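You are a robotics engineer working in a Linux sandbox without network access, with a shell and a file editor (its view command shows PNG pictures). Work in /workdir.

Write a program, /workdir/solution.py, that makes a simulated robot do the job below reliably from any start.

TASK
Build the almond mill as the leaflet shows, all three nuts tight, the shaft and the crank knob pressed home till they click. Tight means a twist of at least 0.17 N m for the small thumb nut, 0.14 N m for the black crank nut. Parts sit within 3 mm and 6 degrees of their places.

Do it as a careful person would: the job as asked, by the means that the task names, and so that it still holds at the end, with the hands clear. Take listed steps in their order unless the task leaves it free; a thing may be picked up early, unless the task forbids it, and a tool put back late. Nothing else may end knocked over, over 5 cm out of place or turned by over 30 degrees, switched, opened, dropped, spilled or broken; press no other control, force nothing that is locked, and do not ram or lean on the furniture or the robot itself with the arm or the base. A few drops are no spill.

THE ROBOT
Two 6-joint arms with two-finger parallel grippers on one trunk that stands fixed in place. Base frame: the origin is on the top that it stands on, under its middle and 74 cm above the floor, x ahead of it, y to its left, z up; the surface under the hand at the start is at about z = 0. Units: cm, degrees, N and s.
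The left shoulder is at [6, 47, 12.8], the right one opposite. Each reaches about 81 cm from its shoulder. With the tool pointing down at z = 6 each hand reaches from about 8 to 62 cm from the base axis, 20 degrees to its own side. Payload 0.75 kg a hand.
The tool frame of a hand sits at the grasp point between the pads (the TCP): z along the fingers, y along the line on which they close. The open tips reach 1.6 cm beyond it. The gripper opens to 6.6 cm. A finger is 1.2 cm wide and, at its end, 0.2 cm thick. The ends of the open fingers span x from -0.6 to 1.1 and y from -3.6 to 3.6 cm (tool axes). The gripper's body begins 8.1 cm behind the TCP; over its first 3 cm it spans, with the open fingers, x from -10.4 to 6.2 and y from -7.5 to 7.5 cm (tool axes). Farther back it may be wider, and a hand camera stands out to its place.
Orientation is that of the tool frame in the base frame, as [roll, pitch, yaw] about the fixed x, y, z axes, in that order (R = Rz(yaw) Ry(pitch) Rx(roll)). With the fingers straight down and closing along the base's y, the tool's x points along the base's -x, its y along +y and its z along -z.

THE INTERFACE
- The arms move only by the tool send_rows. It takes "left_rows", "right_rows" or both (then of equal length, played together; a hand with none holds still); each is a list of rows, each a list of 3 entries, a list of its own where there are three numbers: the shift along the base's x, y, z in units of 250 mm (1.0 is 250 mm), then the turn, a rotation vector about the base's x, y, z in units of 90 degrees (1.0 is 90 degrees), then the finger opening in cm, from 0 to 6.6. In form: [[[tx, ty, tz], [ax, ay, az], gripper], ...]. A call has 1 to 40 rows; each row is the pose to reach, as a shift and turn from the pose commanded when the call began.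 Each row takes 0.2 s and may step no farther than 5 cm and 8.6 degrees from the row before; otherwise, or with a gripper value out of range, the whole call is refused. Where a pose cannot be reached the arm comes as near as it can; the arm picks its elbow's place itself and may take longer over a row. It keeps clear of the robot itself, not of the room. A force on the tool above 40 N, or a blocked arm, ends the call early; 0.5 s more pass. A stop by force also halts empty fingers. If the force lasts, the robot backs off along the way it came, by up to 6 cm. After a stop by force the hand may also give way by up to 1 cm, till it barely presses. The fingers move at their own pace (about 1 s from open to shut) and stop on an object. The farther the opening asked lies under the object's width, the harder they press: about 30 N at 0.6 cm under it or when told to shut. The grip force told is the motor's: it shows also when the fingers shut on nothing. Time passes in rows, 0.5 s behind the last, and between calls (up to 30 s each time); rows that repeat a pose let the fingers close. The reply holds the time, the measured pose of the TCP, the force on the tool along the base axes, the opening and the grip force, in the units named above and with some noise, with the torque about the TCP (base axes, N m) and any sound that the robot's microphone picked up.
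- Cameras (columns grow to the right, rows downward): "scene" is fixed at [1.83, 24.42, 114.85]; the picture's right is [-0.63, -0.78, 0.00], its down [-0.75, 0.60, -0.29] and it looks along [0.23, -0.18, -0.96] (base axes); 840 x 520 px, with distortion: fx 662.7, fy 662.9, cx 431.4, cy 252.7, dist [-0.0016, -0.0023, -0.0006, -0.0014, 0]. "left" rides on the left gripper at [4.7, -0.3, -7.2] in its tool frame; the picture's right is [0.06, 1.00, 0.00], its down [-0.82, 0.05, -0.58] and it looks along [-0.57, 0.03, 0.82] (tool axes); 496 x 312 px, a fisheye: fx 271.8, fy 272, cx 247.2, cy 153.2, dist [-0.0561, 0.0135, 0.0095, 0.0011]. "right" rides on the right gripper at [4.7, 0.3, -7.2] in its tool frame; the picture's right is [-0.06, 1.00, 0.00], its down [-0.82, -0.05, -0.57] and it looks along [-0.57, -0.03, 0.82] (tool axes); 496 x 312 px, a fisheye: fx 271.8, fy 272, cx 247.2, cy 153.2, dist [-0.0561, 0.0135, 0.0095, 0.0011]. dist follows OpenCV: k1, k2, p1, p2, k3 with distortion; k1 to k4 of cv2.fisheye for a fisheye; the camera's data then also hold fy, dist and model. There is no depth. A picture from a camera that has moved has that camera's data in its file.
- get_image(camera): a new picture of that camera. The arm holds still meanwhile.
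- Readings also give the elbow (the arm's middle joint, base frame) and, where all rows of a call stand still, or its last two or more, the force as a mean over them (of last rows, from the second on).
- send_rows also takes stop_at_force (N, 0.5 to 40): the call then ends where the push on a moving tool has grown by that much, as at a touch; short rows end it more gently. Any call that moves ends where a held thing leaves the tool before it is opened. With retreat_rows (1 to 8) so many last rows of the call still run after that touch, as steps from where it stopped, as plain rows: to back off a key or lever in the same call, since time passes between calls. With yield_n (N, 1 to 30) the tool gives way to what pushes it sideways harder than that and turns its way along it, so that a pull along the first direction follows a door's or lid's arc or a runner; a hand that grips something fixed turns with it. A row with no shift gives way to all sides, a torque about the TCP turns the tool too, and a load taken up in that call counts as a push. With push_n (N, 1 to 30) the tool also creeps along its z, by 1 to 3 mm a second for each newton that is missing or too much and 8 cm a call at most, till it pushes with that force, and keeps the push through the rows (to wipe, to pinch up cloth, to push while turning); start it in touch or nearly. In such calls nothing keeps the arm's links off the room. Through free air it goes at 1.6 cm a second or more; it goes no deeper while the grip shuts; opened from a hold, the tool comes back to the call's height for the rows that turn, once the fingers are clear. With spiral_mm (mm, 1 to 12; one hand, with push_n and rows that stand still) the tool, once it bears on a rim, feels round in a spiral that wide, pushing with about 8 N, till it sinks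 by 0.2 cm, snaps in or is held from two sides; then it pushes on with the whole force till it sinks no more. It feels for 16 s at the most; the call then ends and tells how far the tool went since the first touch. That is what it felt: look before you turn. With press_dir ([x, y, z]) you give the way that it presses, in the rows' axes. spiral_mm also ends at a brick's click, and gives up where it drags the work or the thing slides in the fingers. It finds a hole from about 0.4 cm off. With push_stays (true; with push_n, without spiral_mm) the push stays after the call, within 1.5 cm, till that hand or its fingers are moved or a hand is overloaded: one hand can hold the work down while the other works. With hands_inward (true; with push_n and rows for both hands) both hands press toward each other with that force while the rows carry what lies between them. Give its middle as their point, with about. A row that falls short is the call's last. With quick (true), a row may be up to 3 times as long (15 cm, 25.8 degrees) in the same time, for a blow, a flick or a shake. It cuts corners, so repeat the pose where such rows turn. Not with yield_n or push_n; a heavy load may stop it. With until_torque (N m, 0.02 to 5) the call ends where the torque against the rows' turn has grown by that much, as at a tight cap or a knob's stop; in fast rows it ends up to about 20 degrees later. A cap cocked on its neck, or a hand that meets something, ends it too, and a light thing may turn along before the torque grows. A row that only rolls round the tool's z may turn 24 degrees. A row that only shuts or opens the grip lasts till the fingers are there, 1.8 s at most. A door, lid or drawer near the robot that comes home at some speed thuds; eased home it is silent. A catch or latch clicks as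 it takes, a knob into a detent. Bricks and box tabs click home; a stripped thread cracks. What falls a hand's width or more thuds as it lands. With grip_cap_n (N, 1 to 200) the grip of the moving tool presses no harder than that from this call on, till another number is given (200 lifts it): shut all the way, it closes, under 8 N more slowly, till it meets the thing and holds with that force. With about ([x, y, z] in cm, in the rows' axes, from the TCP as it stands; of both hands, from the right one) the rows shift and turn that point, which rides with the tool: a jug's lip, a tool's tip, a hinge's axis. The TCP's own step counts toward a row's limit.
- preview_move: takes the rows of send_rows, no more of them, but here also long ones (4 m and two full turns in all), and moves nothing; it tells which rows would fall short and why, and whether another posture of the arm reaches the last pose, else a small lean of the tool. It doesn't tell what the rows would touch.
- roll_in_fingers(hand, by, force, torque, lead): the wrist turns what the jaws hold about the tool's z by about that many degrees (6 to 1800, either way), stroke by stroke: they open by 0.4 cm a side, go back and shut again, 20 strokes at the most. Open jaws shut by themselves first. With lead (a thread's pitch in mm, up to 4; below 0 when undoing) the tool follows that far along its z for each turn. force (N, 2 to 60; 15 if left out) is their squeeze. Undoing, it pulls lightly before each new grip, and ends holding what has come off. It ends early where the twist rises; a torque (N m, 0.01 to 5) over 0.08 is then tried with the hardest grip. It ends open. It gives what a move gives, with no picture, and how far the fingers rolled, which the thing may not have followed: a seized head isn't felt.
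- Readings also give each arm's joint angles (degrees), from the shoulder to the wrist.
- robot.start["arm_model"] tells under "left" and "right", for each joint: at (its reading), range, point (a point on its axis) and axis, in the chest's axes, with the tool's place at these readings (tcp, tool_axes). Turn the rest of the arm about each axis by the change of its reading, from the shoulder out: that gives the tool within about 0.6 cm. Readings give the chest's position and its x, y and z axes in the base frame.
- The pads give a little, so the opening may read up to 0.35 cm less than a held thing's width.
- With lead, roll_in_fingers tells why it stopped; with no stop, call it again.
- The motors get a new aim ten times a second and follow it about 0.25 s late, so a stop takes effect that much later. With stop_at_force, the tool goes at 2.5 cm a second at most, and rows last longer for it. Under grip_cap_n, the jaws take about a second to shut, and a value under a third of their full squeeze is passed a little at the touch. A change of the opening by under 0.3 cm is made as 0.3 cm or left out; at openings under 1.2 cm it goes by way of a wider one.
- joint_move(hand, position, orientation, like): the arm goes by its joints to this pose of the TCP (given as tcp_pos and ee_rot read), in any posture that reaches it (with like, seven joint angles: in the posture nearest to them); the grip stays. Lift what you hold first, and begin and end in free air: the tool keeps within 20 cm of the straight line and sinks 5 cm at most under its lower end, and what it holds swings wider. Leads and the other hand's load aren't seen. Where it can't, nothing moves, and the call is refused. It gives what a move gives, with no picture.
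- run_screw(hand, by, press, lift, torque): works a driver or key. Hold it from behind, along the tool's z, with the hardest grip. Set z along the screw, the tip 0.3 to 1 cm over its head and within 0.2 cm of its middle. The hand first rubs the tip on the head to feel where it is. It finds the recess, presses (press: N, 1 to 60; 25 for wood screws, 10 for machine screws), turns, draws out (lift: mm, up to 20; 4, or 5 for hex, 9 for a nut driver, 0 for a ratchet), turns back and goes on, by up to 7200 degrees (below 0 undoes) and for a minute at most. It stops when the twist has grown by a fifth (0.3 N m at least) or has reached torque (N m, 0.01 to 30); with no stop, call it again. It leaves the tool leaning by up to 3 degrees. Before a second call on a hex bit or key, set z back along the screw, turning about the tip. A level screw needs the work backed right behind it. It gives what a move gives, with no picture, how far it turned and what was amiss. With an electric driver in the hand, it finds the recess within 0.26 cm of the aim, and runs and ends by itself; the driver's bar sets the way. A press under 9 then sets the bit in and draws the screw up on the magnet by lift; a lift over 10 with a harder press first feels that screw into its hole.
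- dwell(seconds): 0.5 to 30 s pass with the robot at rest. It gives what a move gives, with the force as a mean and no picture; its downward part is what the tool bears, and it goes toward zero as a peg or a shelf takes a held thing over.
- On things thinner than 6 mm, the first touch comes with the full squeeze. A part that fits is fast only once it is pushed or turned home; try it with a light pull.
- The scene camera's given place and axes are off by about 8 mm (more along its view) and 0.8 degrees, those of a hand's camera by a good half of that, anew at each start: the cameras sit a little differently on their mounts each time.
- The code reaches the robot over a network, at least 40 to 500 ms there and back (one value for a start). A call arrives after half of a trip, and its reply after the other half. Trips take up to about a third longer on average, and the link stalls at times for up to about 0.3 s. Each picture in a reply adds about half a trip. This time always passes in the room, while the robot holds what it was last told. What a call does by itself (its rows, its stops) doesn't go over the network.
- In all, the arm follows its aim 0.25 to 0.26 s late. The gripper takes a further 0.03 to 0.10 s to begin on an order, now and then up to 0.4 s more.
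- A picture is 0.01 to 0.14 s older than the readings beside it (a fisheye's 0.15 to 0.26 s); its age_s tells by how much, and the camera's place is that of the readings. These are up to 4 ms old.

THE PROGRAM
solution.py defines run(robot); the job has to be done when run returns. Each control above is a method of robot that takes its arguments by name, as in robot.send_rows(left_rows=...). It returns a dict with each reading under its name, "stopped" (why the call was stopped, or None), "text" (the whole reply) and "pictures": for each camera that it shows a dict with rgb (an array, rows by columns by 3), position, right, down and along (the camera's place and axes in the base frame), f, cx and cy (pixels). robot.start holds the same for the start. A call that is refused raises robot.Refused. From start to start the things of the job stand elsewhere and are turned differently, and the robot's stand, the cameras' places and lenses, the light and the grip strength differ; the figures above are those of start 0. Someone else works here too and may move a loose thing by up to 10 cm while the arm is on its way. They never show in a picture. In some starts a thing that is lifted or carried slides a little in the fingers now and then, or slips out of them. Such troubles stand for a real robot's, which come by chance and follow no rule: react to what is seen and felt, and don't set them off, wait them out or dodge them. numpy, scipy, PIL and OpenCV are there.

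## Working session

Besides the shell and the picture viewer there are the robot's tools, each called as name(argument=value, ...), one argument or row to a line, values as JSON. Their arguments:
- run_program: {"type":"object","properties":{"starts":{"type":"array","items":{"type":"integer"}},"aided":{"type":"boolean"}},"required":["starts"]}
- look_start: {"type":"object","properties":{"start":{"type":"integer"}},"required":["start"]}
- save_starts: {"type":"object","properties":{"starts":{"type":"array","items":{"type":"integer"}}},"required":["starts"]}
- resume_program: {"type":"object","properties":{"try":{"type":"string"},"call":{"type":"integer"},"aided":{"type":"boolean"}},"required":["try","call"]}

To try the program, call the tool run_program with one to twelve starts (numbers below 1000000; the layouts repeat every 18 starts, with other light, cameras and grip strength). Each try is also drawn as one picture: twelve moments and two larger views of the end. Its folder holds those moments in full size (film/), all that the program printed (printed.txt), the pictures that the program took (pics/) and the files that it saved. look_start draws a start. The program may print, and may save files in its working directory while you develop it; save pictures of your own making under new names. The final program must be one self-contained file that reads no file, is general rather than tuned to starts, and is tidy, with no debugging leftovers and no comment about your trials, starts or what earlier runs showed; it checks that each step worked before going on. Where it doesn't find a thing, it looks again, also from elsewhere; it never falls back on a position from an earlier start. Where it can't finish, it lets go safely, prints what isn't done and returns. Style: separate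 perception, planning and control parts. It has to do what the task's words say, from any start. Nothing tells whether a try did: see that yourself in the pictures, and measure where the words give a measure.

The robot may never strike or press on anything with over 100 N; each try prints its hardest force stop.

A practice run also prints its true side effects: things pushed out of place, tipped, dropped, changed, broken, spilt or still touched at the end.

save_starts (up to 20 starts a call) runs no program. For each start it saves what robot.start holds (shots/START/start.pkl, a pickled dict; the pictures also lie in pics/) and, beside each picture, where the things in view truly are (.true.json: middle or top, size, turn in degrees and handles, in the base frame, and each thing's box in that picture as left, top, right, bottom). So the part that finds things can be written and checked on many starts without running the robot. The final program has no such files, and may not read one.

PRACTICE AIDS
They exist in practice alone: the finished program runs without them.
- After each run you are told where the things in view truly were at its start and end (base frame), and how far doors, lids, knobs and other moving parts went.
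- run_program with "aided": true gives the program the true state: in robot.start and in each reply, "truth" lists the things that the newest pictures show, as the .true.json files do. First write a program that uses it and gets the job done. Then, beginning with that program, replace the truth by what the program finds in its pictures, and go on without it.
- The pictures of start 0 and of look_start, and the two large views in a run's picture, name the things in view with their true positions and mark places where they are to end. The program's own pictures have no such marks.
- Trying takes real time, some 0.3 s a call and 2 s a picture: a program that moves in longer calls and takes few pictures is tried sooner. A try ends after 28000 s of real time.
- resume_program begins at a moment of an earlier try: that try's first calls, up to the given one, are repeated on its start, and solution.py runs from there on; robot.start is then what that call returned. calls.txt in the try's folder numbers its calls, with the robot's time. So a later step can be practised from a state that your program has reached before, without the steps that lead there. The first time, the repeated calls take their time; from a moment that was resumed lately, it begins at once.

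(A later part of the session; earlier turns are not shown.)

```bash
cd /workdir && tail -c 600 dev/src/50_job.py; cat dev/e.py; cat dev/drops.py dev/x12.py dev/load.py
```

```text
', tight, twists)  #D
        if not tight:
            raise Setback(f"the {thing.kind.name} does not get tight")
        Plunge(arm, inverse(arm.tool) @ thing.pose, thing.pose).go(2.5)


def run(robot):
    builder = Builder(robot)
    try:
        resume(builder) or builder.build()
        log('END')  #D
    except GiveUp as reason:
        log('GIVEUP', reason)  #D
        left = ", ".join(step.kind.name for step in LEAFLET[len(builder.done):])
        print(f"Stopped: {reason}. Not done: {left}.")
    for hand in HANDS:
        with suppress(Setback):
            builder.hands.rest(hand)
from ed import *
rep(10,'''def _sample_edges(''','''class Moved:
    """A solid in another pose."""

    def __init__(self, solid, pose):
        self.solid, self.pose, self.back = solid, pose, inverse(pose)

    def edges(self, eye, spacing):
        points, directions = self.solid.edges(apply(self.back, eye), spacing)
        return apply(self.pose, points), directions @ self.back[:3, :3]

    def crossings(self, origins, rays):
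        return self.solid.crossings(apply(self.back, origins), rays @ self.pose[:3, :3])

    def hull(self):
        return apply(self.pose, self.solid.hull())

    def excess(self, points):
        return self.solid.excess(apply(self.back, points))


def _sample_edges(''')
span(10,'''    """Solids that make up one part; its origin''','''        self.hull = np.vstack(''','''    """Solids that make up one part; its origin is in the middle of its foot."""

    def __init__(self, *solids):
        self.solids = solids
''')
span(10,'''        points, directions = map(np.vstack, zip(*edges))''','''    def hides''','''        return tuple(map(np.vstack, zip(*edges)))

''')
rep(17,'''fall over.
    """
''','''fall over.
    lie: for a part that has fallen over, its own pose in the axes of the place where it lies.
    righted: the kind that such a part becomes as a hand turns it toward upright.
    """
''')
rep(17,'''    rest: float = 0.0

''','''    rest: float = 0.0
    lie: np.ndarray = field(default_factory=shift)
    righted: "Kind" = None

    @property
    def standing(self):
        return self.righted.standing if self.righted else self

''')
rep(17,'''

@dataclass(eq=False)
class Thing:''','''

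def _fallen(righted, turn, grip, period=360):
    """A part turned over on the table; the grip is given in the part's own axes."""
    part = righted.standing
    turned = Shape(*(Moved(solid, turn) for solid in part.shape.solids))
    lie = shift(*-turned.middle[:2], -turned.low[2]) @ turn
    point = np.array(grip.point, float)
    for pose in (righted.lie, lie):
        point += pose[2, :3] * max(0, 0.92 - apply(pose, point)[2])
    yaw = heading((lie @ turn_z(grip.yaw))[:3, 1]) - 90
    return Kind(part.name, part.look, Shape(*(Moved(solid, lie) for solid in part.shape.solids)),
                period, _both_ways(tuple(apply(lie, point) - 0.2 * UP), grip.width, yaw),
                lie=lie, righted=righted)


def _tumbled(kind, height, *leans):
    """A round part on its side, on its head, and leaning by some angles."""
    grip = Grip((0, 0, height), kind.grips[0].width)
    on_side = _fallen(kind, turn_y(90), grip)
    return [on_side, _fallen(on_side, turn_y(180), grip, 0),
            *(_fallen(kind, turn_y(lean), grip) for lean in leans)]


def _toppled(kind, across, along):
    """A long part on its end, and on its side, from where it is righted by way of its end."""
    on_end = _fallen(kind, turn_y(90), across)
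    return [on_end, _fallen(on_end, turn_x(90), along)]


def _attitudes():
    """The ways in which a part that was dropped may come to rest."""
    neck, rim = Grip((0, 0, 0.7), 5.4), Grip((0, 4.42, 5.0), 0.35)
    cone, pin = CONE.grips[0], Grip((6.95, 0, 1.6), 0.7, 90)
    ...


@dataclass(eq=False)
class Thing:''')
from state import *
def drops():
    D=[]
    for d in sorted(glob.glob('/workdir/runs/035_*')):
        f=open(d+'/drops.pkl','rb')
        try:
            while 1: D.append((os.path.basename(d),)+pickle.load(f))
        except EOFError: pass
    return D
D=drops()
def crop(v,c,r,size=200):
    u=v.project(np.array([c],float))[0];R=r*v.scale(np.array(c))
    im=(255*(v.rgb/255.)**.6).astype(np.uint8);s=size/2/R
    return cv2.warpAffine(im,np.array([[-s,0,size/2+s*u[0]],[0,-s,size/2+s*u[1]]]),(size,size),flags=cv2.INTER_CUBIC)
if __name__=='__main__':
    for k in dict.fromkeys(d[1] for d in D):
        print(k,*[('| ' if w else '')+' '.join(f'{i}:{d[3][2]}' if d[3][2]>1 else '.' for i,d in enumerate(D) if d[1]==k and int(d[0][9:])%2==w) for w in(0,1)])

def run(robot):
    b=Builder(robot);b.persist(b.scout.survey);b.persist(b.study_base);checkpoint(b)
    rng=np.random.default_rng(_START);parts=[t for t in b.things if t.kind.grips];pan=[t for t in parts if t.kind is PANEL]
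    parts=[t for t in parts if t.kind is not PANEL];rng.shuffle(parts);parts+=[pan[i] for i in rng.permutation(3)[:2]]
    for t in parts:
        try:
            c=min((b.planner.transfer(h,t,t.pose,4) for h in HANDS),key=lambda c:c.cost)
            if c.cost>6: continue
            log('=====',t.kind.name,c.hand,c.cost);b.handler.pick(t,c);arm=b.handler.hold.arm;p0=t.pose[:3,3].copy()
            wild=_START%2 and t.kind not in(PANEL,SHAFT,DECK,DRAWER)
            h=rng.uniform(4,7) if wild else rng.uniform(3,11 if t.kind in(PANEL,SHAFT,DECK,DRAWER) else 16)
            way=[b.planner.within_reach(arm.hand,raised(arm.tool,h))]
            if wild:
                o=[way[0]@shift(*PAD)@turn_z(rng.uniform(0,360))@turn_y(rng.uniform(30,55))@shift(*-PAD) for _ in range(30)]
                o=[x@turn_z(-yaw_of(inverse(way[0])@x)) for x in o]
                way.append(b.planner.within_reach(arm.hand,min(o,key=lambda x:max(.5,b.planner.tool_cost(arm.hand,x,3,3,[t])))))
            arm.follow(way,pace=3)
            b.handler.hold=None;arm.ordered_opening=min(6.6,c.grip.width+.5)
            with suppress(Setback): arm.follow([b.planner.within_reach(arm.hand,shift(*rng.uniform(-2,2,2),5)@arm.tool)],pace=3,rest=4)
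            b.things.remove(t)
            far=b.scout.look_at((p0[0],p0[1],0),22,2);T=truth(t.kind,t.pose)
            if T is None:
                b.link.call('get_image',camera='scene');T=truth(t.kind,t.pose)
            log('DROP',t.kind.name,'wild',wild,'h %.0f'%(h+3.5),p0,T)
            if T is None: continue
            known=[(x.kind.name,x.pose,x.fitted,False,x.kind.shape.low,x.kind.shape.high) for x in b.things]
            s=t.kind.shape;r=float(max((s.high-s.low)[:2].max(),s.height if T[2]>10 else 0)/2)
            b.things.append(Thing(Kind('dropped',SILVER,Shape(block(-r,r,-r,r,0,2*max(T[0][2],.3)))),shift(*T[0][:2])))
            near=b.scout.look_at((*T[0][:2],1),9,3) if T[0][2]>0 else []
            with open('drops.pkl','ab') as f: _pk.dump((t.kind.name,p0,T,[v.n for v in far],[v.n for v in near],known),f)
        except Setback as e:
            log('SETBACK',e);b.handler.let_go()
import os
os.environ.setdefault('OMP_NUM_THREADS','1')
import glob,pickle,sys,time,json
exec(compile(''.join(open(f).read() for f in sorted(glob.glob('/workdir/dev/src/*.py'))),'/workdir/dev/all.py','exec'))
open('/workdir/dev/all.py','w').write(''.join(open(f).read() for f in sorted(glob.glob('/workdir/dev/src/*.py'))))
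from mont import mont
np.set_printoptions(precision=2,suppress=True,linewidth=170)
ST=pickle.load(open('/workdir/shots/0/start.pkl','rb'))
KIN={h:Kinematics(ST['arm_model'][h],np.array([0,0,12.8])) for h in HANDS}
def rundir(d): return sorted(glob.glob('/workdir/runs/*'))[-1] if d=='-' else glob.glob(f'/workdir/runs/{d}_*')[0]
def oldview(run,name,cal=None):
    d=pickle.load(open(f'{rundir(run)}/{name}.pkl','rb'));h=d['cam']
    if h=='scene': return View(d['pic'],Calibration())
    q=KIN[h].angles(d[h+'_joint angles'])
    v=View(d['pic'],cal[h] if cal else Calibration(KIN[h]),q,make_pose(d[h+'_tcp_pos'],KIN[h].forward(q)[:3,:3]),d[h+'_gripper_width']);v.hand=h;v.name=name
    return v
def overlay(v,items,z=3,crop=None,gamma=.6,others=(),pad=12,size=None,draw=True):
    im=(255*(v.rgb/255.)**gamma).astype(np.uint8);P=[]
    for sh,T in items: P.append(outline(v,sh,T,[o for o in list(items)+list(others) if o[1] is not T],spacing=3).pixels)
    x0=y0=0
    if crop is not None:
        a=v.project(apply(items[crop][1],items[crop][0].hull));c=(a.min(0)+a.max(0))/2;r=min((a.max(0)-a.min(0)).max()/2+pad,156)
        x0,y0=np.clip(c-r,0,v.size-2*r).astype(int);im=im[y0:y0+int(2*r),x0:x0+int(2*r)]
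        if size: z=size/im.shape[0]
    im=cv2.resize(im,None,fx=z,fy=z,interpolation=cv2.INTER_CUBIC)
    for p,col in zip(P if draw else [],itertools.cycle([(255,0,0),(0,255,255),(255,0,255),(0,0,255)])):
        for u in p: cv2.circle(im,tuple(np.rint(((u-(x0,y0)+.5)*z-.5)*8).astype(int).tolist()),5,col,-1,cv2.LINE_AA,3)
    return im[::-1,::-1] if v.fisheye else im
def view(run,n):
    pic,j,m,sg,a,tr=pickle.load(open(f'{rundir(run)}/v{n}.pkl','rb'))
    h=None if sg is None else 'left' if sg<0 else 'right'
    v=View(pic,Calibration(KIN.get(h),j,m),*a);v.truth=tr;v.hand=h;v.n=n;return v
def views(run): return [view(run,n) for n in sorted(int(os.path.basename(f)[1:-4]) for f in glob.glob(rundir(run)+'/v*.pkl'))]
def rundir(d): return sorted(glob.glob('/workdir/runs/*'))[-1] if d=='-' else f'/workdir/runs/{d}' if '_' in d else glob.glob(f'/workdir/runs/{d}_*')[0]
KINDS={k.name:k for k in list(globals().values())[::-1] if isinstance(k,Kind)}
def true_pose(t):
    k=KINDS[t['name']];return upright(t['centre'],t['yaw'])@shift(*-(np.array((0,-.8,2.35)) if k is DRAWER else k.shape.middle))
def truths(V):
    D={(t['name'],tuple(t['centre'])):t for v in V for t in v.truth if t['name'] in KINDS};out=[]
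    for t in D.values():
        P=true_pose(t);k=KINDS[t['name']];P[2,3]=.4 if k in(PANEL,SHAFT) else 0;out.append(Thing(k,P))
    return out
def survey(run):
    V=views(run);cal={h:Calibration(KIN[h],*c) for h,c in pickle.load(open(rundir(run)+'/cal.pkl','rb')).items()}
    for v in V:
        if v.hand: v.calibrate(cal[v.hand])
    return V,cal
def dots(im,u,col=(255,0,0),z=1,r=1):
    im=np.ascontiguousarray(im)
    for p in u: cv2.circle(im,tuple(np.rint(((p+.5)*z-.5)*8).astype(int).tolist()),int(8*r),col,-1,cv2.LINE_AA,3)
    return im
def calls(run):
    f=open(rundir(run)+'/calls.pkl','rb');M=[]
    try:
        while 1: M.append(pickle.load(f))
    except EOFError: return M
def jac(k,q):
    T=k.forward(q);J=[]
    for d in 1e-3*np.eye(6):
        U=k.forward(q+d);J.append(np.r_[(U-T)[:3,3]/100/np.radians(1e-3),rotation_between(T,U)/1e-3])
    return np.array(J)
```

```bash
cd /workdir && cat dev/src/40_control.py; cat dev/state.py dev/plantest.py dev/lg.sh; cd dev && python3 drops.py
```

```text
# ======================================================================================
# CONTROL
# ======================================================================================

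# Half the angle through which each joint's aim moves before its friction gives way.
JOINT_PLAY = np.array([0.28, 0.58, 0.36, 0.1, 0.03, 0.2])
# Degrees by which shoulder and elbow give way for each cm that the wrist lies out from them.
JOINT_SAG = 0.0215
# The share of a joint's shortfall that is made up for in its next move.
JOINT_LEARNING = np.array([0, 0.2, 0.2, 0.15, 0.15, 0.15])
# N m for each radian that a joint is kept from its aim.
JOINT_STIFFNESS = np.array([43, 265, 227, 78, 37, 10.4])
# N cm of the shoulder's friction that show in the force read while the arm sinks.
SHOULDER_FRICTION = 115


class Setback(Exception):
    """A step that did not work out."""


class FellShort(Setback):
    """A pose that the robot would not take."""


class GiveUp(Exception):
    """A reason why the job cannot be finished."""


class Link:
    """The robot, with its newest readings."""

    def __init__(self, robot):
        self.robot, self.readings = robot, dict(robot.start)
        self.replies = []

    def call(self, control, **arguments):
        try:
            reply = getattr(self.robot, control)(**arguments)
        except self.robot.Refused as refusal:
            raise Setback(f"the robot refused {control}: {refusal}") from refusal
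        self.readings.update(reply)
        self.replies.append(reply["text"])
        return reply

    def clicked_since(self, count):
        return any(line.startswith("heard") and ("snap" in line or "click" in line)
                   for text in self.replies[count:] for line in text.splitlines())


def lead_after(lead, step):
    """By how much the joints' aims have to lead them for a step."""
    return lead + np.clip(np.abs(step) / 0.12, 0, 1) * (np.sign(step) * JOINT_PLAY - lead)


class Arm:
    """Moves one hand to true poses, allowing for its calibration, its sag and its friction."""

    def __init__(self, link, hand):
        self.link, self.hand = link, hand
        start = link.readings
        self.kinematics = Kinematics(start["arm_model"][hand], np.array(start["chest position"]))
        self.calibration = Calibration(self.kinematics)
        self.ordered_opening = WIDEST
        self.lead, self.bias = np.zeros(6), np.zeros(6)
        self.order, self.anchored = self._order_for(self.angles), False

    def _reading(self, name):
        return np.array(self.link.readings[f"{self.hand}_{name}"], float)

    @property
    def opening(self):
        return float(self._reading("gripper_width"))

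    @property
    def force(self):
        return self._reading("wrist_force")

    @property
    def bearing(self):
        """N with which the sinking tool bears on something, as told by the shoulder's load."""
        lever, force = self.read_tool[:3, 3] - self.kinematics.shoulder, self.force
        reach = norm(lever[:2])
        return force[2] - (force[:2] @ lever[:2] / reach * lever[2] + SHOULDER_FRICTION) / reach

    @property
    def torque(self):
        return float(self._reading("ft_torque")[2])

    @property
    def read_angles(self):
        return self.kinematics.angles(self._reading("joint angles"))

    @property
    def read_tool(self):
        return make_pose(self._reading("tcp_pos"),
                         self.kinematics.forward(self.read_angles)[:3, :3])

    @property
    def tool(self):
        return self.calibration.correction(self.read_angles) @ self.read_tool

    @property
    def angles(self):
        return self.angles_for(self.tool)

    def angles_for(self, pose):
        angles = self.kinematics.solve(pose)
        if angles is None:
            raise Setback(f"a pose lies beyond the {self.hand} arm's reach")
        return angles

    def look(self):
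        picture = self.link.call("get_image", camera=self.hand)["pictures"][self.hand]
        return View(picture, self.calibration, self.read_angles, self.read_tool, self.opening)

    def _order_for(self, aim):
        """The angles to command so that joints without friction would rest at the aim."""
        arm = self.kinematics
        fore = arm.fore * np.sin(np.radians(aim[1] + aim[2]))
        upper = arm.upper * np.sin(np.radians(aim[1] + arm.crook))
        sag = JOINT_SAG * np.array([0, upper + fore, fore, 0, 0, 0])
        return aim + self.bias - sag - self.calibration.joints

    @property
    def aim(self):
        angles = self.angles
        return angles + self.order - self._order_for(angles)

    def anchor(self):
        """Commands the present pose outright, so that rows start from a known one."""
        pose = self.kinematics.forward(self.order)
        self.link.call("joint_move", hand=self.hand, position=pose[:3, 3].tolist(),
                       orientation=Rotation.from_matrix(pose[:3, :3]).as_euler("xyz", True).tolist(),
                       like=self._reading("joint angles").tolist())
        self.anchored = True

    def _send(self, orders, **options):
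        """Sends a row for each set of joint orders."""
        forward = self.kinematics.forward
        leap = np.abs((orders[0] - self.order) / (3.5, 3.5, 4, 7, 7, 23)).max()
        orders = [*np.linspace(self.order, orders[0], int(leap) + 2)[1:], *orders[1:]]
        for start in range(0, len(orders), 40):
            origin, batch = forward(self.order), orders[start:start + 40]
            rows = [[((pose[:3, 3] - origin[:3, 3]) / 25).tolist(),
                     (rotation_between(origin, pose) / 90).tolist(), self.ordered_opening]
                    for pose in map(forward, batch)]
            reply = self.link.call("send_rows", **{f"{self.hand}_rows": rows}, **options)
            self.order = batch[-1]
            if reply["stopped"] or "out of reach" in reply["text"]:
                self.lead = np.zeros(6)
                self.order, self.anchored = self._order_for(self.angles), False
                if reply["stopped"]:
                    raise Setback(f"the {self.hand} arm was stopped: {reply['stopped']}")
                raise FellShort(f"the {self.hand} arm fell short of a pose")

    def play(self, aims, touching=False, **options):
        """Moves the joints' aims. In free air, what they fall short by is made up for next time."""
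        before, steps = self.angles, np.diff([self.aim, *aims], axis=0)
        self._send([self._order_for(aim) for aim in aims], **options)
        for step in steps:
            self.lead = np.clip(self.lead + step, -JOINT_PLAY, JOINT_PLAY)
        lag = aims[-1] - self.angles
        stuck = np.abs(self.angles - before) < 0.25
        self.lead[stuck] = np.clip(lag, -JOINT_PLAY, JOINT_PLAY)[stuck]
        if not touching:
            self.learn(lag - self.lead)

    def learn(self, shortfall):
        self.bias = self.bias + JOINT_LEARNING * np.clip(shortfall, -0.5, 0.5)

    def stay(self, rows=1, **options):
        self.play([self.aim] * rows, **options)

    def past_friction(self, path):
        """Aims with which the joints follow a path of angles even where they turn back."""
        aims, lead = [], self.lead
        for angles, step in zip(path, np.diff([self.angles, *path], axis=0)):
            lead = lead_after(lead, step)
            aims.append(angles + lead)
        return aims

    def follow(self, way, pace=3.8, swing=7.5, rest=0, **options):
        """Moves along poses by at most pace cm and swing degrees a row, easing in and out."""
        way = [self.tool, *way]
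        rows = [max(norm(b[:3, 3] - a[:3, 3]) / pace, norm(rotation_between(a, b)) / swing, 1e-6)
                for a, b in zip(way, way[1:])]
        marks = np.r_[0, np.cumsum(rows)]
        steps = np.ones(int(np.ceil(marks[-1])))
        if marks[-1] * pace > 3:
            steps = np.r_[0.4, steps, 0.5, 0.2]
        spots = np.interp(np.cumsum(steps) / steps.sum() * marks[-1], marks, np.arange(len(way)))
        legs = np.minimum(spots.astype(int), len(way) - 2)
        path = [self.angles_for(blend(way[leg], way[leg + 1], spot - leg))
                for leg, spot in zip(legs, spots)]
        aims = self.past_friction(path)
        self.play(aims + aims[-1:] * rest, **options)

    def move(self, target, pace=1.5, rest=1, **options):
        self.follow([target], pace, 5, rest, **options)

    def home_in(self, target, within=0.15, pace=1.0):
        """Moves to a pose, and aims beyond it for as long as the soft joints fall short of it."""
        aim = target
        for _ in range(4):
            self.move(aim, pace, rest=2, touching=True)
            short = (target - self.tool)[:3, 3]
            log('  home', short)  #D
            if norm(short) < within:
                break
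            aim = shift(*0.8 * short) @ aim

    def give(self, angles):
        """Degrees by which the joints' aims lead them for each N that the pads push down."""
        forward = self.kinematics.forward
        sinking = [apply(forward(angles), PAD)[2] - apply(forward(angles + nudge), PAD)[2]
                   for nudge in 0.01 * np.eye(6)]
        return np.degrees(np.array(sinking) / 100 / np.radians(0.01) / JOINT_STIFFNESS)

    def strain(self, angles, force):
        """Aims for the joints with which the pads push down by a force at these angles."""
        lead = force * self.give(angles)
        return angles + lead + np.clip(lead / 0.1, -1, 1) * JOINT_PLAY

    def roll(self, twist_angle, pace=22.0, **options):
        """Turns the last joint alone to an angle."""
        aim = self.aim
        count = int(np.ceil(abs(twist_angle - aim[5]) / pace + 1e-6))
        self.play([np.r_[aim[:5], angle] for angle in
                          np.linspace(aim[5], twist_angle, count + 1)[1:]], touching=True, **options)

    def set_opening(self, opening, **options):
        self.ordered_opening = float(np.clip(opening, 0, WIDEST))
        self.stay(2, touching=True, **options)

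from load import *
def state(run,n):
    fs=sorted(glob.glob(rundir(run)+'/state_*.pkl'),key=lambda f:int(f.split('_')[-1][:-4]))
    f=[f for f in fs if int(f.split('_')[-1][:-4])<=n][-1];d=pickle.load(open(f,'rb'))
    things=[];parts={}
    for nm,p,ft,m,lo,hi in d['things']:
        t=Thing(KINDS.get(nm) or Kind(nm,SILVER,Shape(block(lo[0],hi[0],lo[1],hi[1],lo[2],hi[2]))),p,ft);things.append(t)
        if m: parts[t.kind]=t
    P=Planner(KIN,things);c=P.clutter=Clutter.__new__(Clutter);c.heights=d['clutter']
    return P,things,parts,d
def gaps(things,tool,opening):
    for nm,pts in(('body',HAND_POINTS),('fing',both_fingers(FINGER_POINTS,opening))):
        w=apply(tool,pts);o=[]
        for t in things:
            c=t.kind.shape.clearance(apply(inverse(t.pose),w));o.append((round(float(c.min()),2),t.kind.name,pts[c.argmin()].round(1).tolist()))
        print('  ',nm,sorted(o)[:3])
if __name__=='__main__':
  for a in sys.argv[1:]:
    run,n=a.split(':');n=int(n);P,things,parts,d=state(run,n);v=view(run,n);print(a,v.hand,v.tool[:3,3],v.angles);gaps(things,v.tool,v.opening)
from state import *
from multiprocessing import Pool
def world(run):
    if run[:3]!='023':
        pl,K,parts,d=state(run,70);return K,pl
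    K=[]
    for n,p in pickle.load(open(f'/workdir/runs/{run}/things.pkl','rb')): K+=[Thing(k,p@r) for k,r in CONTENTS.get(KINDS[n],[(KINDS[n],np.eye(4))])]
    H,lo,hi,P=pickle.load(open(f'/workdir/runs/{run}/clutter.pkl','rb'))
    K+=[Thing(Kind('leaflet',SILVER,Shape(block(lo[0],hi[0],lo[1],hi[1],-.2,.2))),P),Thing(MAST,shift()),Thing(STAND,shift(6,47)),Thing(STAND,shift(6,-47))]
    pl=Planner(KIN,K);c=Clutter.__new__(Clutter);H[:30]=0;c.heights=H;pl.clutter=c;return K,pl
def one(run):
    K,pl=world(run);o=[];t0=time.time();b=[t for t in K if t.kind is BASE][0];fit={BASE:b};b.fitted=True
    post,sl=pl.slide(b)
    if post is not None:
        o.append('DRAW%.1f c%.1f'%(norm(sl[:3,3]),pl.transfer(FITTER,post,sl@post.pose,5).cost));b.pose=sl@b.pose
    for st in LEAFLET:
        c=[t for t in K if t.kind is st.kind and not t.fitted]
        if not c: continue
        goal=fit[st.guide].pose@st.seat
        (ch,spot),t=min([(pl.delivery(t,goal,st.rise+2.5),t) for t in c],key=lambda x:x[0][0].cost);x=f'{st.kind.name.split()[-1][:4]}:'
        if spot is not None:
            t.pose=spot;x+=f'{ch.hand[0]}{ch.tilt or ""}'+(f'!{ch.cost:.1f}' if ch.cost>1.5 else '')+'>';ch,spot=pl.delivery(t,goal,st.rise+2.5)
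        x+=f'{ch.cost:.1f}'+(f'/{ch.tilt}' if ch.tilt else '')+('AGAIN' if spot is not None else '')
        if ch.cost>1.9 or ch.tilt or '!' in x or spot is not None: o.append(x)
        t.pose=goal;t.fitted=True;fit[t.kind]=t
    return f'{int(run[9:])%18} {time.time()-t0:.0f}s '+' '.join(o)
RUNS='030_start18 026_start1 026_start2 026_start21 026_start40 030_start23 023_start24 023_start25'.split()+[f'030_start{s}' for s in range(26,36)]
if __name__=='__main__':
  with Pool(2) as p:
    for o in p.imap(one,RUNS): print(o)
#!/bin/bash
# lg.sh run_start pattern [from to] [width]
awk -F'[][]' -v a=${3:-0} -v b=${4:-99999} '$2>=a && $2<=b' /workdir/runs/${1%_*}_start${1#*_}/log.txt | grep -aE "$2" | sed -E 's/  +/ /g; s/\[ /[/g; s/ \]/]/g; s/([^0-9])0\./\1./g' | cut -c1-${5:-170}
mill crank . 33:90 50:90 | . 80:90
cone burr . . . . | . . 70:112 83:11
black bridge . . . | 18:180 . . 85:180
green deck plate . . . . | . . . .
copper hopper . 27:171 . 93:66 | . 39:66 65:180 .
ring burr . . . . | . 42:180 66:180 .
brass bush . . . . | 23:54 45:180 71:54 79:90
small thumb nut 7:180 10:180 25:180 . . . . . | . 22:90 . 47:180 64:180 82:90 84:90
feed worm . . 51:90 96:90 | 37:90 72:180
meal drawer . . . . | . . . .
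side panel 11:118 12:76 36:13 . 63:93 100:103 . | . . 74:90 86:90 .
copper spacer . . . | 20:90 . 67:90 .
mill shaft 55:90 99:90 | 
```

```bash
cd /workdir && cat dev/slips.py; for r in 024 026 028 030 031 032 033 034; do python3 dev/slips.py $r 2>/dev/null | head -20; done
```

```text
from load import *
import re
for d in sorted(glob.glob('/workdir/runs/*')):
    r=os.path.basename(d)
    if r[:3]<sys.argv[1] or not os.path.exists(d+'/log.txt') or 'left the tool' not in open(d+'/log.txt',errors='ignore').read(): continue
    name=None;L=open(d+'/log.txt',errors='ignore').readlines();k=0
    for i,l in enumerate(L):
        if m:=re.match(r'\[(\d+)\] GRIPPED (.*?) w',l):
            name=m[2];k+=1;tg=float(re.search(r' t ([0-9.]+) ',L[i-1])[1]);p0=re.search(r'\[[-0-9., ]+\] F',L[i-1])[0][:-2]
        if 'left the tool' in l and ' . ' in l and name:
            n=int(l[1:l.index(']')]);t=float(re.search(r' t ([0-9.]+) ',l)[1]);p=re.search(r'\[[-0-9., ]+\] F',l)[0][:-2];T=None
            for q in range(n,n+60):
                if os.path.exists(f'{d}/v{q}.pkl'):
                    T=[(x['centre'],x['tilt']) for x in pickle.load(open(f'{d}/v{q}.pkl','rb'))[-1] if x['name']==name]
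                    if T: break
            print(r[:3]+r[9:],n,'pick',k,name,'dt %.1f'%(t-tg),p0,p,T)
0261 388 pick 6 small thumb nut dt 159.3 [7.52, 14.77, 2.25] [36.14, 9.38, 9.84] None
0261 389 pick 6 small thumb nut dt 160.6 [7.52, 14.77, 2.25] [36.14, 9.49, 10.36] None
0262 305 pick 5 green deck plate dt 2.8 [31.12, 42.35, 2.74] [31.14, 42.41, 6.21] [([30.6, 42.5, 1.1], 0)]
02819 261 pick 6 small thumb nut dt 2.1 [33.52, 27.41, 2.06] [33.47, 27.38, 5.52] [([33.5, 27.2, 0.8], 0), ([8.2, 22.7, 0.8], 0)]
02825 509 pick 9 small thumb nut dt 19.8 [19.62, 41.82, 2.68] [32.32, 16.98, 12.49] [([41.4, 3.7, 8.3], 0), ([33.1, 16.9, 9.0], 0)]
03018 1222 pick 24 black crank nut dt 49.3 [33.34, 23.88, 1.77] [35.24, 9.38, 23.5] []
03029 1382 pick 25 black crank nut dt 240.3 [14.19, 16.08, 1.66] [32.96, 9.89, 19.5] []
03029 1401 pick 25 black crank nut dt 267.5 [14.19, 16.08, 1.66] [32.9, 9.81, 19.27] []
03029 1441 pick 25 black crank nut dt 318.0 [14.19, 16.08, 1.66] [32.96, 10.36, 19.34] []
03029 1460 pick 25 black crank nut dt 345.9 [14.19, 16.08, 1.66] [32.88, 9.69, 19.38] []
03029 1479 pick 25 black crank nut dt 372.9 [14.19, 16.08, 1.66] [32.82, 9.7, 19.31] None
03030 875 pick 15 copper hopper dt 3.9 [22.78, 2.32, 5.87] [22.85, 2.31, 18.8] [([18.1, 2.2, 2.4], 0)]
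03030 958 pick 18 black bridge dt 4.0 [16.29, -6.62, 2.25] [16.27, -6.32, 15.81] [([18.8, -4.9, 0.7], 0)]
03030 1214 pick 26 black crank nut dt 3.9 [37.22, -0.46, 2.13] [29.74, -0.2, 7.09] []
03032 454 pick 6 small thumb nut dt 190.3 [16.45, 25.54, 2.07] [43.85, 3.59, 9.93] [([45.4, 5.3, 8.3], 0), ([37.2, 52.2, 0.8], 0)]
03032 493 pick 6 small thumb nut dt 237.6 [16.45, 25.54, 2.07] [43.92, 5.51, 9.53] [([45.8, 4.8, 8.3], 0), ([37.2, 52.2, 0.8], 0)]
03034 1016 pick 18 brass bush dt 52.4 [21.68, -3.73, 1.92] [37.45, -1.81, 2.43] [([34.7, 9.9, 14.5], 0)]
03034 1250 pick 24 black crank nut dt 88.2 [27.58, 40.56, 1.97] [35.01, 10.12, 24.92] []
03035 199 pick 5 meal drawer dt 2.5 [13.46, 20.96, 5.48] [13.57, 21.02, 9.28] [([17.4, 20.3, 2.4], 0)]
03450 250 pick 5 green deck plate dt 2.3 [41.69, 40.52, 2.79] [41.71, 40.53, 6.3] [([41.3, 40.5, 1.1], 0)]
0261 388 pick 6 small thumb nut dt 159.3 [7.52, 14.77, 2.25] [36.14, 9.38, 9.84] None
0261 389 pick 6 small thumb nut dt 160.6 [7.52, 14.77, 2.25] [36.14, 9.49, 10.36] None
0262 305 pick 5 green deck plate dt 2.8 [31.12, 42.35, 2.74] [31.14, 42.41, 6.21] [([30.6, 42.5, 1.1], 0)]
02819 261 pick 6 small thumb nut dt 2.1 [33.52, 27.41, 2.06] [33.47, 27.38, 5.52] [([33.5, 27.2, 0.8], 0), ([8.2, 22.7, 0.8], 0)]
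02825 509 pick 9 small thumb nut dt 19.8 [19.62, 41.82, 2.68] [32.32, 16.98, 12.49] [([41.4, 3.7, 8.3], 0), ([33.1, 16.9, 9.0], 0)]
03018 1222 pick 24 black crank nut dt 49.3 [33.34, 23.88, 1.77] [35.24, 9.38, 23.5] []
03029 1382 pick 25 black crank nut dt 240.3 [14.19, 16.08, 1.66] [32.96, 9.89, 19.5] []
03029 1401 pick 25 black crank nut dt 267.5 [14.19, 16.08, 1.66] [32.9, 9.81, 19.27] []
03029 1441 pick 25 black crank nut dt 318.0 [14.19, 16.08, 1.66] [32.96, 10.36, 19.34] []
03029 1460 pick 25 black crank nut dt 345.9 [14.19, 16.08, 1.66] [32.88, 9.69, 19.38] []
03029 1479 pick 25 black crank nut dt 372.9 [14.19, 16.08, 1.66] [32.82, 9.7, 19.31] None
03030 875 pick 15 copper hopper dt 3.9 [22.78, 2.32, 5.87] [22.85, 2.31, 18.8] [([18.1, 2.2, 2.4], 0)]
03030 958 pick 18 black bridge dt 4.0 [16.29, -6.62, 2.25] [16.27, -6.32, 15.81] [([18.8, -4.9, 0.7], 0)]
03030 1214 pick 26 black crank nut dt 3.9 [37.22, -0.46, 2.13] [29.74, -0.2, 7.09] []
03032 454 pick 6 small thumb nut dt 190.3 [16.45, 25.54, 2.07] [43.85, 3.59, 9.93] [([45.4, 5.3, 8.3], 0), ([37.2, 52.2, 0.8], 0)]
03032 493 pick 6 small thumb nut dt 237.6 [16.45, 25.54, 2.07] [43.92, 5.51, 9.53] [([45.8, 4.8, 8.3], 0), ([37.2, 52.2, 0.8], 0)]
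03034 1016 pick 18 brass bush dt 52.4 [21.68, -3.73, 1.92] [37.45, -1.81, 2.43] [([34.7, 9.9, 14.5], 0)]
03034 1250 pick 24 black crank nut dt 88.2 [27.58, 40.56, 1.97] [35.01, 10.12, 24.92] []
03035 199 pick 5 meal drawer dt 2.5 [13.46, 20.96, 5.48] [13.57, 21.02, 9.28] [([17.4, 20.3, 2.4], 0)]
03450 250 pick 5 green deck plate dt 2.3 [41.69, 40.52, 2.79] [41.71, 40.53, 6.3] [([41.3, 40.5, 1.1], 0)]
02819 261 pick 6 small thumb nut dt 2.1 [33.52, 27.41, 2.06] [33.47, 27.38, 5.52] [([33.5, 27.2, 0.8], 0), ([8.2, 22.7, 0.8], 0)]
02825 509 pick 9 small thumb nut dt 19.8 [19.62, 41.82, 2.68] [32.32, 16.98, 12.49] [([41.4, 3.7, 8.3], 0), ([33.1, 16.9, 9.0], 0)]
03018 1222 pick 24 black crank nut dt 49.3 [33.34, 23.88, 1.77] [35.24, 9.38, 23.5] []
03029 1382 pick 25 black crank nut dt 240.3 [14.19, 16.08, 1.66] [32.96, 9.89, 19.5] []
03029 1401 pick 25 black crank nut dt 267.5 [14.19, 16.08, 1.66] [32.9, 9.81, 19.27] []
03029 1441 pick 25 black crank nut dt 318.0 [14.19, 16.08, 1.66] [32.96, 10.36, 19.34] []
03029 1460 pick 25 black crank nut dt 345.9 [14.19, 16.08, 1.66] [32.88, 9.69, 19.38] []
03029 1479 pick 25 black crank nut dt 372.9 [14.19, 16.08, 1.66] [32.82, 9.7, 19.31] None
03030 875 pick 15 copper hopper dt 3.9 [22.78, 2.32, 5.87] [22.85, 2.31, 18.8] [([18.1, 2.2, 2.4], 0)]
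03030 958 pick 18 black bridge dt 4.0 [16.29, -6.62, 2.25] [16.27, -6.32, 15.81] [([18.8, -4.9, 0.7], 0)]
03030 1214 pick 26 black crank nut dt 3.9 [37.22, -0.46, 2.13] [29.74, -0.2, 7.09] []
03032 454 pick 6 small thumb nut dt 190.3 [16.45, 25.54, 2.07] [43.85, 3.59, 9.93] [([45.4, 5.3, 8.3], 0), ([37.2, 52.2, 0.8], 0)]
03032 493 pick 6 small thumb nut dt 237.6 [16.45, 25.54, 2.07] [43.92, 5.51, 9.53] [([45.8, 4.8, 8.3], 0), ([37.2, 52.2, 0.8], 0)]
03034 1016 pick 18 brass bush dt 52.4 [21.68, -3.73, 1.92] [37.45, -1.81, 2.43] [([34.7, 9.9, 14.5], 0)]
03034 1250 pick 24 black crank nut dt 88.2 [27.58, 40.56, 1.97] [35.01, 10.12, 24.92] []
03035 199 pick 5 meal drawer dt 2.5 [13.46, 20.96, 5.48] [13.57, 21.02, 9.28] [([17.4, 20.3, 2.4], 0)]
03450 250 pick 5 green deck plate dt 2.3 [41.69, 40.52, 2.79] [41.71, 40.53, 6.3] [([41.3, 40.5, 1.1], 0)]
03450 925 pick 16 brass bush dt 4.7 [18.27, -5.5, 2.7] [18.2, -4.75, 24.06] [([10.2, -2.1, 0.9], 54)]
03451 452 pick 8 small thumb nut dt 4.1 [22.3, 8.07, 1.99] [24.27, 9.36, 15.19] [([22.0, 5.7, 0.8], 180), ([40.1, 4.5, 8.3], 0)]
03451 1655 pick 9 small thumb nut dt 1219.0 [22.22, 5.51, 1.81] [29.65, 15.25, 10.27] [([29.2, 15.5, 8.4], 180), ([40.1, 4.5, 8.3], 0)]
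03018 1222 pick 24 black crank nut dt 49.3 [33.34, 23.88, 1.77] [35.24, 9.38, 23.5] []
03029 1382 pick 25 black crank nut dt 240.3 [14.19, 16.08, 1.66] [32.96, 9.89, 19.5] []
03029 1401 pick 25 black crank nut dt 267.5 [14.19, 16.08, 1.66] [32.9, 9.81, 19.27] []
03029 1441 pick 25 black crank nut dt 318.0 [14.19, 16.08, 1.66] [32.96, 10.36, 19.34] []
03029 1460 pick 25 black crank nut dt 345.9 [14.19, 16.08, 1.66] [32.88, 9.69, 19.38] []
03029 1479 pick 25 black crank nut dt 372.9 [14.19, 16.08, 1.66] [32.82, 9.7, 19.31] None
03030 875 pick 15 copper hopper dt 3.9 [22.78, 2.32, 5.87] [22.85, 2.31, 18.8] [([18.1, 2.2, 2.4], 0)]
03030 958 pick 18 black bridge dt 4.0 [16.29, -6.62, 2.25] [16.27, -6.32, 15.81] [([18.8, -4.9, 0.7], 0)]
03030 1214 pick 26 black crank nut dt 3.9 [37.22, -0.46, 2.13] [29.74, -0.2, 7.09] []
03032 454 pick 6 small thumb nut dt 190.3 [16.45, 25.54, 2.07] [43.85, 3.59, 9.93] [([45.4, 5.3, 8.3], 0), ([37.2, 52.2, 0.8], 0)]
03032 493 pick 6 small thumb nut dt 237.6 [16.45, 25.54, 2.07] [43.92, 5.51, 9.53] [([45.8, 4.8, 8.3], 0), ([37.2, 52.2, 0.8], 0)]
03034 1016 pick 18 brass bush dt 52.4 [21.68, -3.73, 1.92] [37.45, -1.81, 2.43] [([34.7, 9.9, 14.5], 0)]
03034 1250 pick 24 black crank nut dt 88.2 [27.58, 40.56, 1.97] [35.01, 10.12, 24.92] []
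03035 199 pick 5 meal drawer dt 2.5 [13.46, 20.96, 5.48] [13.57, 21.02, 9.28] [([17.4, 20.3, 2.4], 0)]
03450 250 pick 5 green deck plate dt 2.3 [41.69, 40.52, 2.79] [41.71, 40.53, 6.3] [([41.3, 40.5, 1.1], 0)]
03450 925 pick 16 brass bush dt 4.7 [18.27, -5.5, 2.7] [18.2, -4.75, 24.06] [([10.2, -2.1, 0.9], 54)]
03451 452 pick 8 small thumb nut dt 4.1 [22.3, 8.07, 1.99] [24.27, 9.36, 15.19] [([22.0, 5.7, 0.8], 180), ([40.1, 4.5, 8.3], 0)]
03451 1655 pick 9 small thumb nut dt 1219.0 [22.22, 5.51, 1.81] [29.65, 15.25, 10.27] [([29.2, 15.5, 8.4], 180), ([40.1, 4.5, 8.3], 0)]
03452 939 pick 17 copper hopper dt 4.0 [21.68, -1.76, 5.43] [21.52, -1.79, 18.33] [([18.0, -2.3, 3.5], 66)]
03554 59 pick 1 copper spacer dt 2.2 [18.5, -27.58, 1.65] [18.42, -27.46, 5.15] [([18.3, -27.4, 0.4], 0)]
03450 250 pick 5 green deck plate dt 2.3 [41.69, 40.52, 2.79] [41.71, 40.53, 6.3] [([41.3, 40.5, 1.1], 0)]
03450 925 pick 16 brass bush dt 4.7 [18.27, -5.5, 2.7] [18.2, -4.75, 24.06] [([10.2, -2.1, 0.9], 54)]
03451 452 pick 8 small thumb nut dt 4.1 [22.3, 8.07, 1.99] [24.27, 9.36, 15.19] [([22.0, 5.7, 0.8], 180), ([40.1, 4.5, 8.3], 0)]
03451 1655 pick 9 small thumb nut dt 1219.0 [22.22, 5.51, 1.81] [29.65, 15.25, 10.27] [([29.2, 15.5, 8.4], 180), ([40.1, 4.5, 8.3], 0)]
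03452 939 pick 17 copper hopper dt 4.0 [21.68, -1.76, 5.43] [21.52, -1.79, 18.33] [([18.0, -2.3, 3.5], 66)]
03554 59 pick 1 copper spacer dt 2.2 [18.5, -27.58, 1.65] [18.42, -27.46, 5.15] [([18.3, -27.4, 0.4], 0)]
03559 163 pick 5 small thumb nut dt 2.1 [19.94, 46.39, 1.8] [19.97, 46.42, 5.48] [([6.2, 32.7, 0.8], 180), ([19.3, 45.8, 0.8], 0)]
03559 327 pick 12 black crank nut dt 3.9 [35.19, 25.41, 1.91] [35.05, 25.29, 11.3] []
03450 250 pick 5 green deck plate dt 2.3 [41.69, 40.52, 2.79] [41.71, 40.53, 6.3] [([41.3, 40.5, 1.1], 0)]
03450 925 pick 16 brass bush dt 4.7 [18.27, -5.5, 2.7] [18.2, -4.75, 24.06] [([10.2, -2.1, 0.9], 54)]
03451 452 pick 8 small thumb nut dt 4.1 [22.3, 8.07, 1.99] [24.27, 9.36, 15.19] [([22.0, 5.7, 0.8], 180), ([40.1, 4.5, 8.3], 0)]
03451 1655 pick 9 small thumb nut dt 1219.0 [22.22, 5.51, 1.81] [29.65, 15.25, 10.27] [([29.2, 15.5, 8.4], 180), ([40.1, 4.5, 8.3], 0)]
03452 939 pick 17 copper hopper dt 4.0 [21.68, -1.76, 5.43] [21.52, -1.79, 18.33] [([18.0, -2.3, 3.5], 66)]
03554 59 pick 1 copper spacer dt 2.2 [18.5, -27.58, 1.65] [18.42, -27.46, 5.15] [([18.3, -27.4, 0.4], 0)]
03559 163 pick 5 small thumb nut dt 2.1 [19.94, 46.39, 1.8] [19.97, 46.42, 5.48] [([6.2, 32.7, 0.8], 180), ([19.3, 45.8, 0.8], 0)]
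03559 327 pick 12 black crank nut dt 3.9 [35.19, 25.41, 1.91] [35.05, 25.29, 11.3] []
03450 250 pick 5 green deck plate dt 2.3 [41.69, 40.52, 2.79] [41.71, 40.53, 6.3] [([41.3, 40.5, 1.1], 0)]
03450 925 pick 16 brass bush dt 4.7 [18.27, -5.5, 2.7] [18.2, -4.75, 24.06] [([10.2, -2.1, 0.9], 54)]
03451 452 pick 8 small thumb nut dt 4.1 [22.3, 8.07, 1.99] [24.27, 9.36, 15.19] [([22.0, 5.7, 0.8], 180), ([40.1, 4.5, 8.3], 0)]
03451 1655 pick 9 small thumb nut dt 1219.0 [22.22, 5.51, 1.81] [29.65, 15.25, 10.27] [([29.2, 15.5, 8.4], 180), ([40.1, 4.5, 8.3], 0)]
03452 939 pick 17 copper hopper dt 4.0 [21.68, -1.76, 5.43] [21.52, -1.79, 18.33] [([18.0, -2.3, 3.5], 66)]
03554 59 pick 1 copper spacer dt 2.2 [18.5, -27.58, 1.65] [18.42, -27.46, 5.15] [([18.3, -27.4, 0.4], 0)]
03559 163 pick 5 small thumb nut dt 2.1 [19.94, 46.39, 1.8] [19.97, 46.42, 5.48] [([6.2, 32.7, 0.8], 180), ([19.3, 45.8, 0.8], 0)]
03559 327 pick 12 black crank nut dt 3.9 [35.19, 25.41, 1.91] [35.05, 25.29, 11.3] []
03450 250 pick 5 green deck plate dt 2.3 [41.69, 40.52, 2.79] [41.71, 40.53, 6.3] [([41.3, 40.5, 1.1], 0)]
03450 925 pick 16 brass bush dt 4.7 [18.27, -5.5, 2.7] [18.2, -4.75, 24.06] [([10.2, -2.1, 0.9], 54)]
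03451 452 pick 8 small thumb nut dt 4.1 [22.3, 8.07, 1.99] [24.27, 9.36, 15.19] [([22.0, 5.7, 0.8], 180), ([40.1, 4.5, 8.3], 0)]
03451 1655 pick 9 small thumb nut dt 1219.0 [22.22, 5.51, 1.81] [29.65, 15.25, 10.27] [([29.2, 15.5, 8.4], 180), ([40.1, 4.5, 8.3], 0)]
03452 939 pick 17 copper hopper dt 4.0 [21.68, -1.76, 5.43] [21.52, -1.79, 18.33] [([18.0, -2.3, 3.5], 66)]
03554 59 pick 1 copper spacer dt 2.2 [18.5, -27.58, 1.65] [18.42, -27.46, 5.15] [([18.3, -27.4, 0.4], 0)]
03559 163 pick 5 small thumb nut dt 2.1 [19.94, 46.39, 1.8] [19.97, 46.42, 5.48] [([6.2, 32.7, 0.8], 180), ([19.3, 45.8, 0.8], 0)]
03559 327 pick 12 black crank nut dt 3.9 [35.19, 25.41, 1.91] [35.05, 25.29, 11.3] []
```

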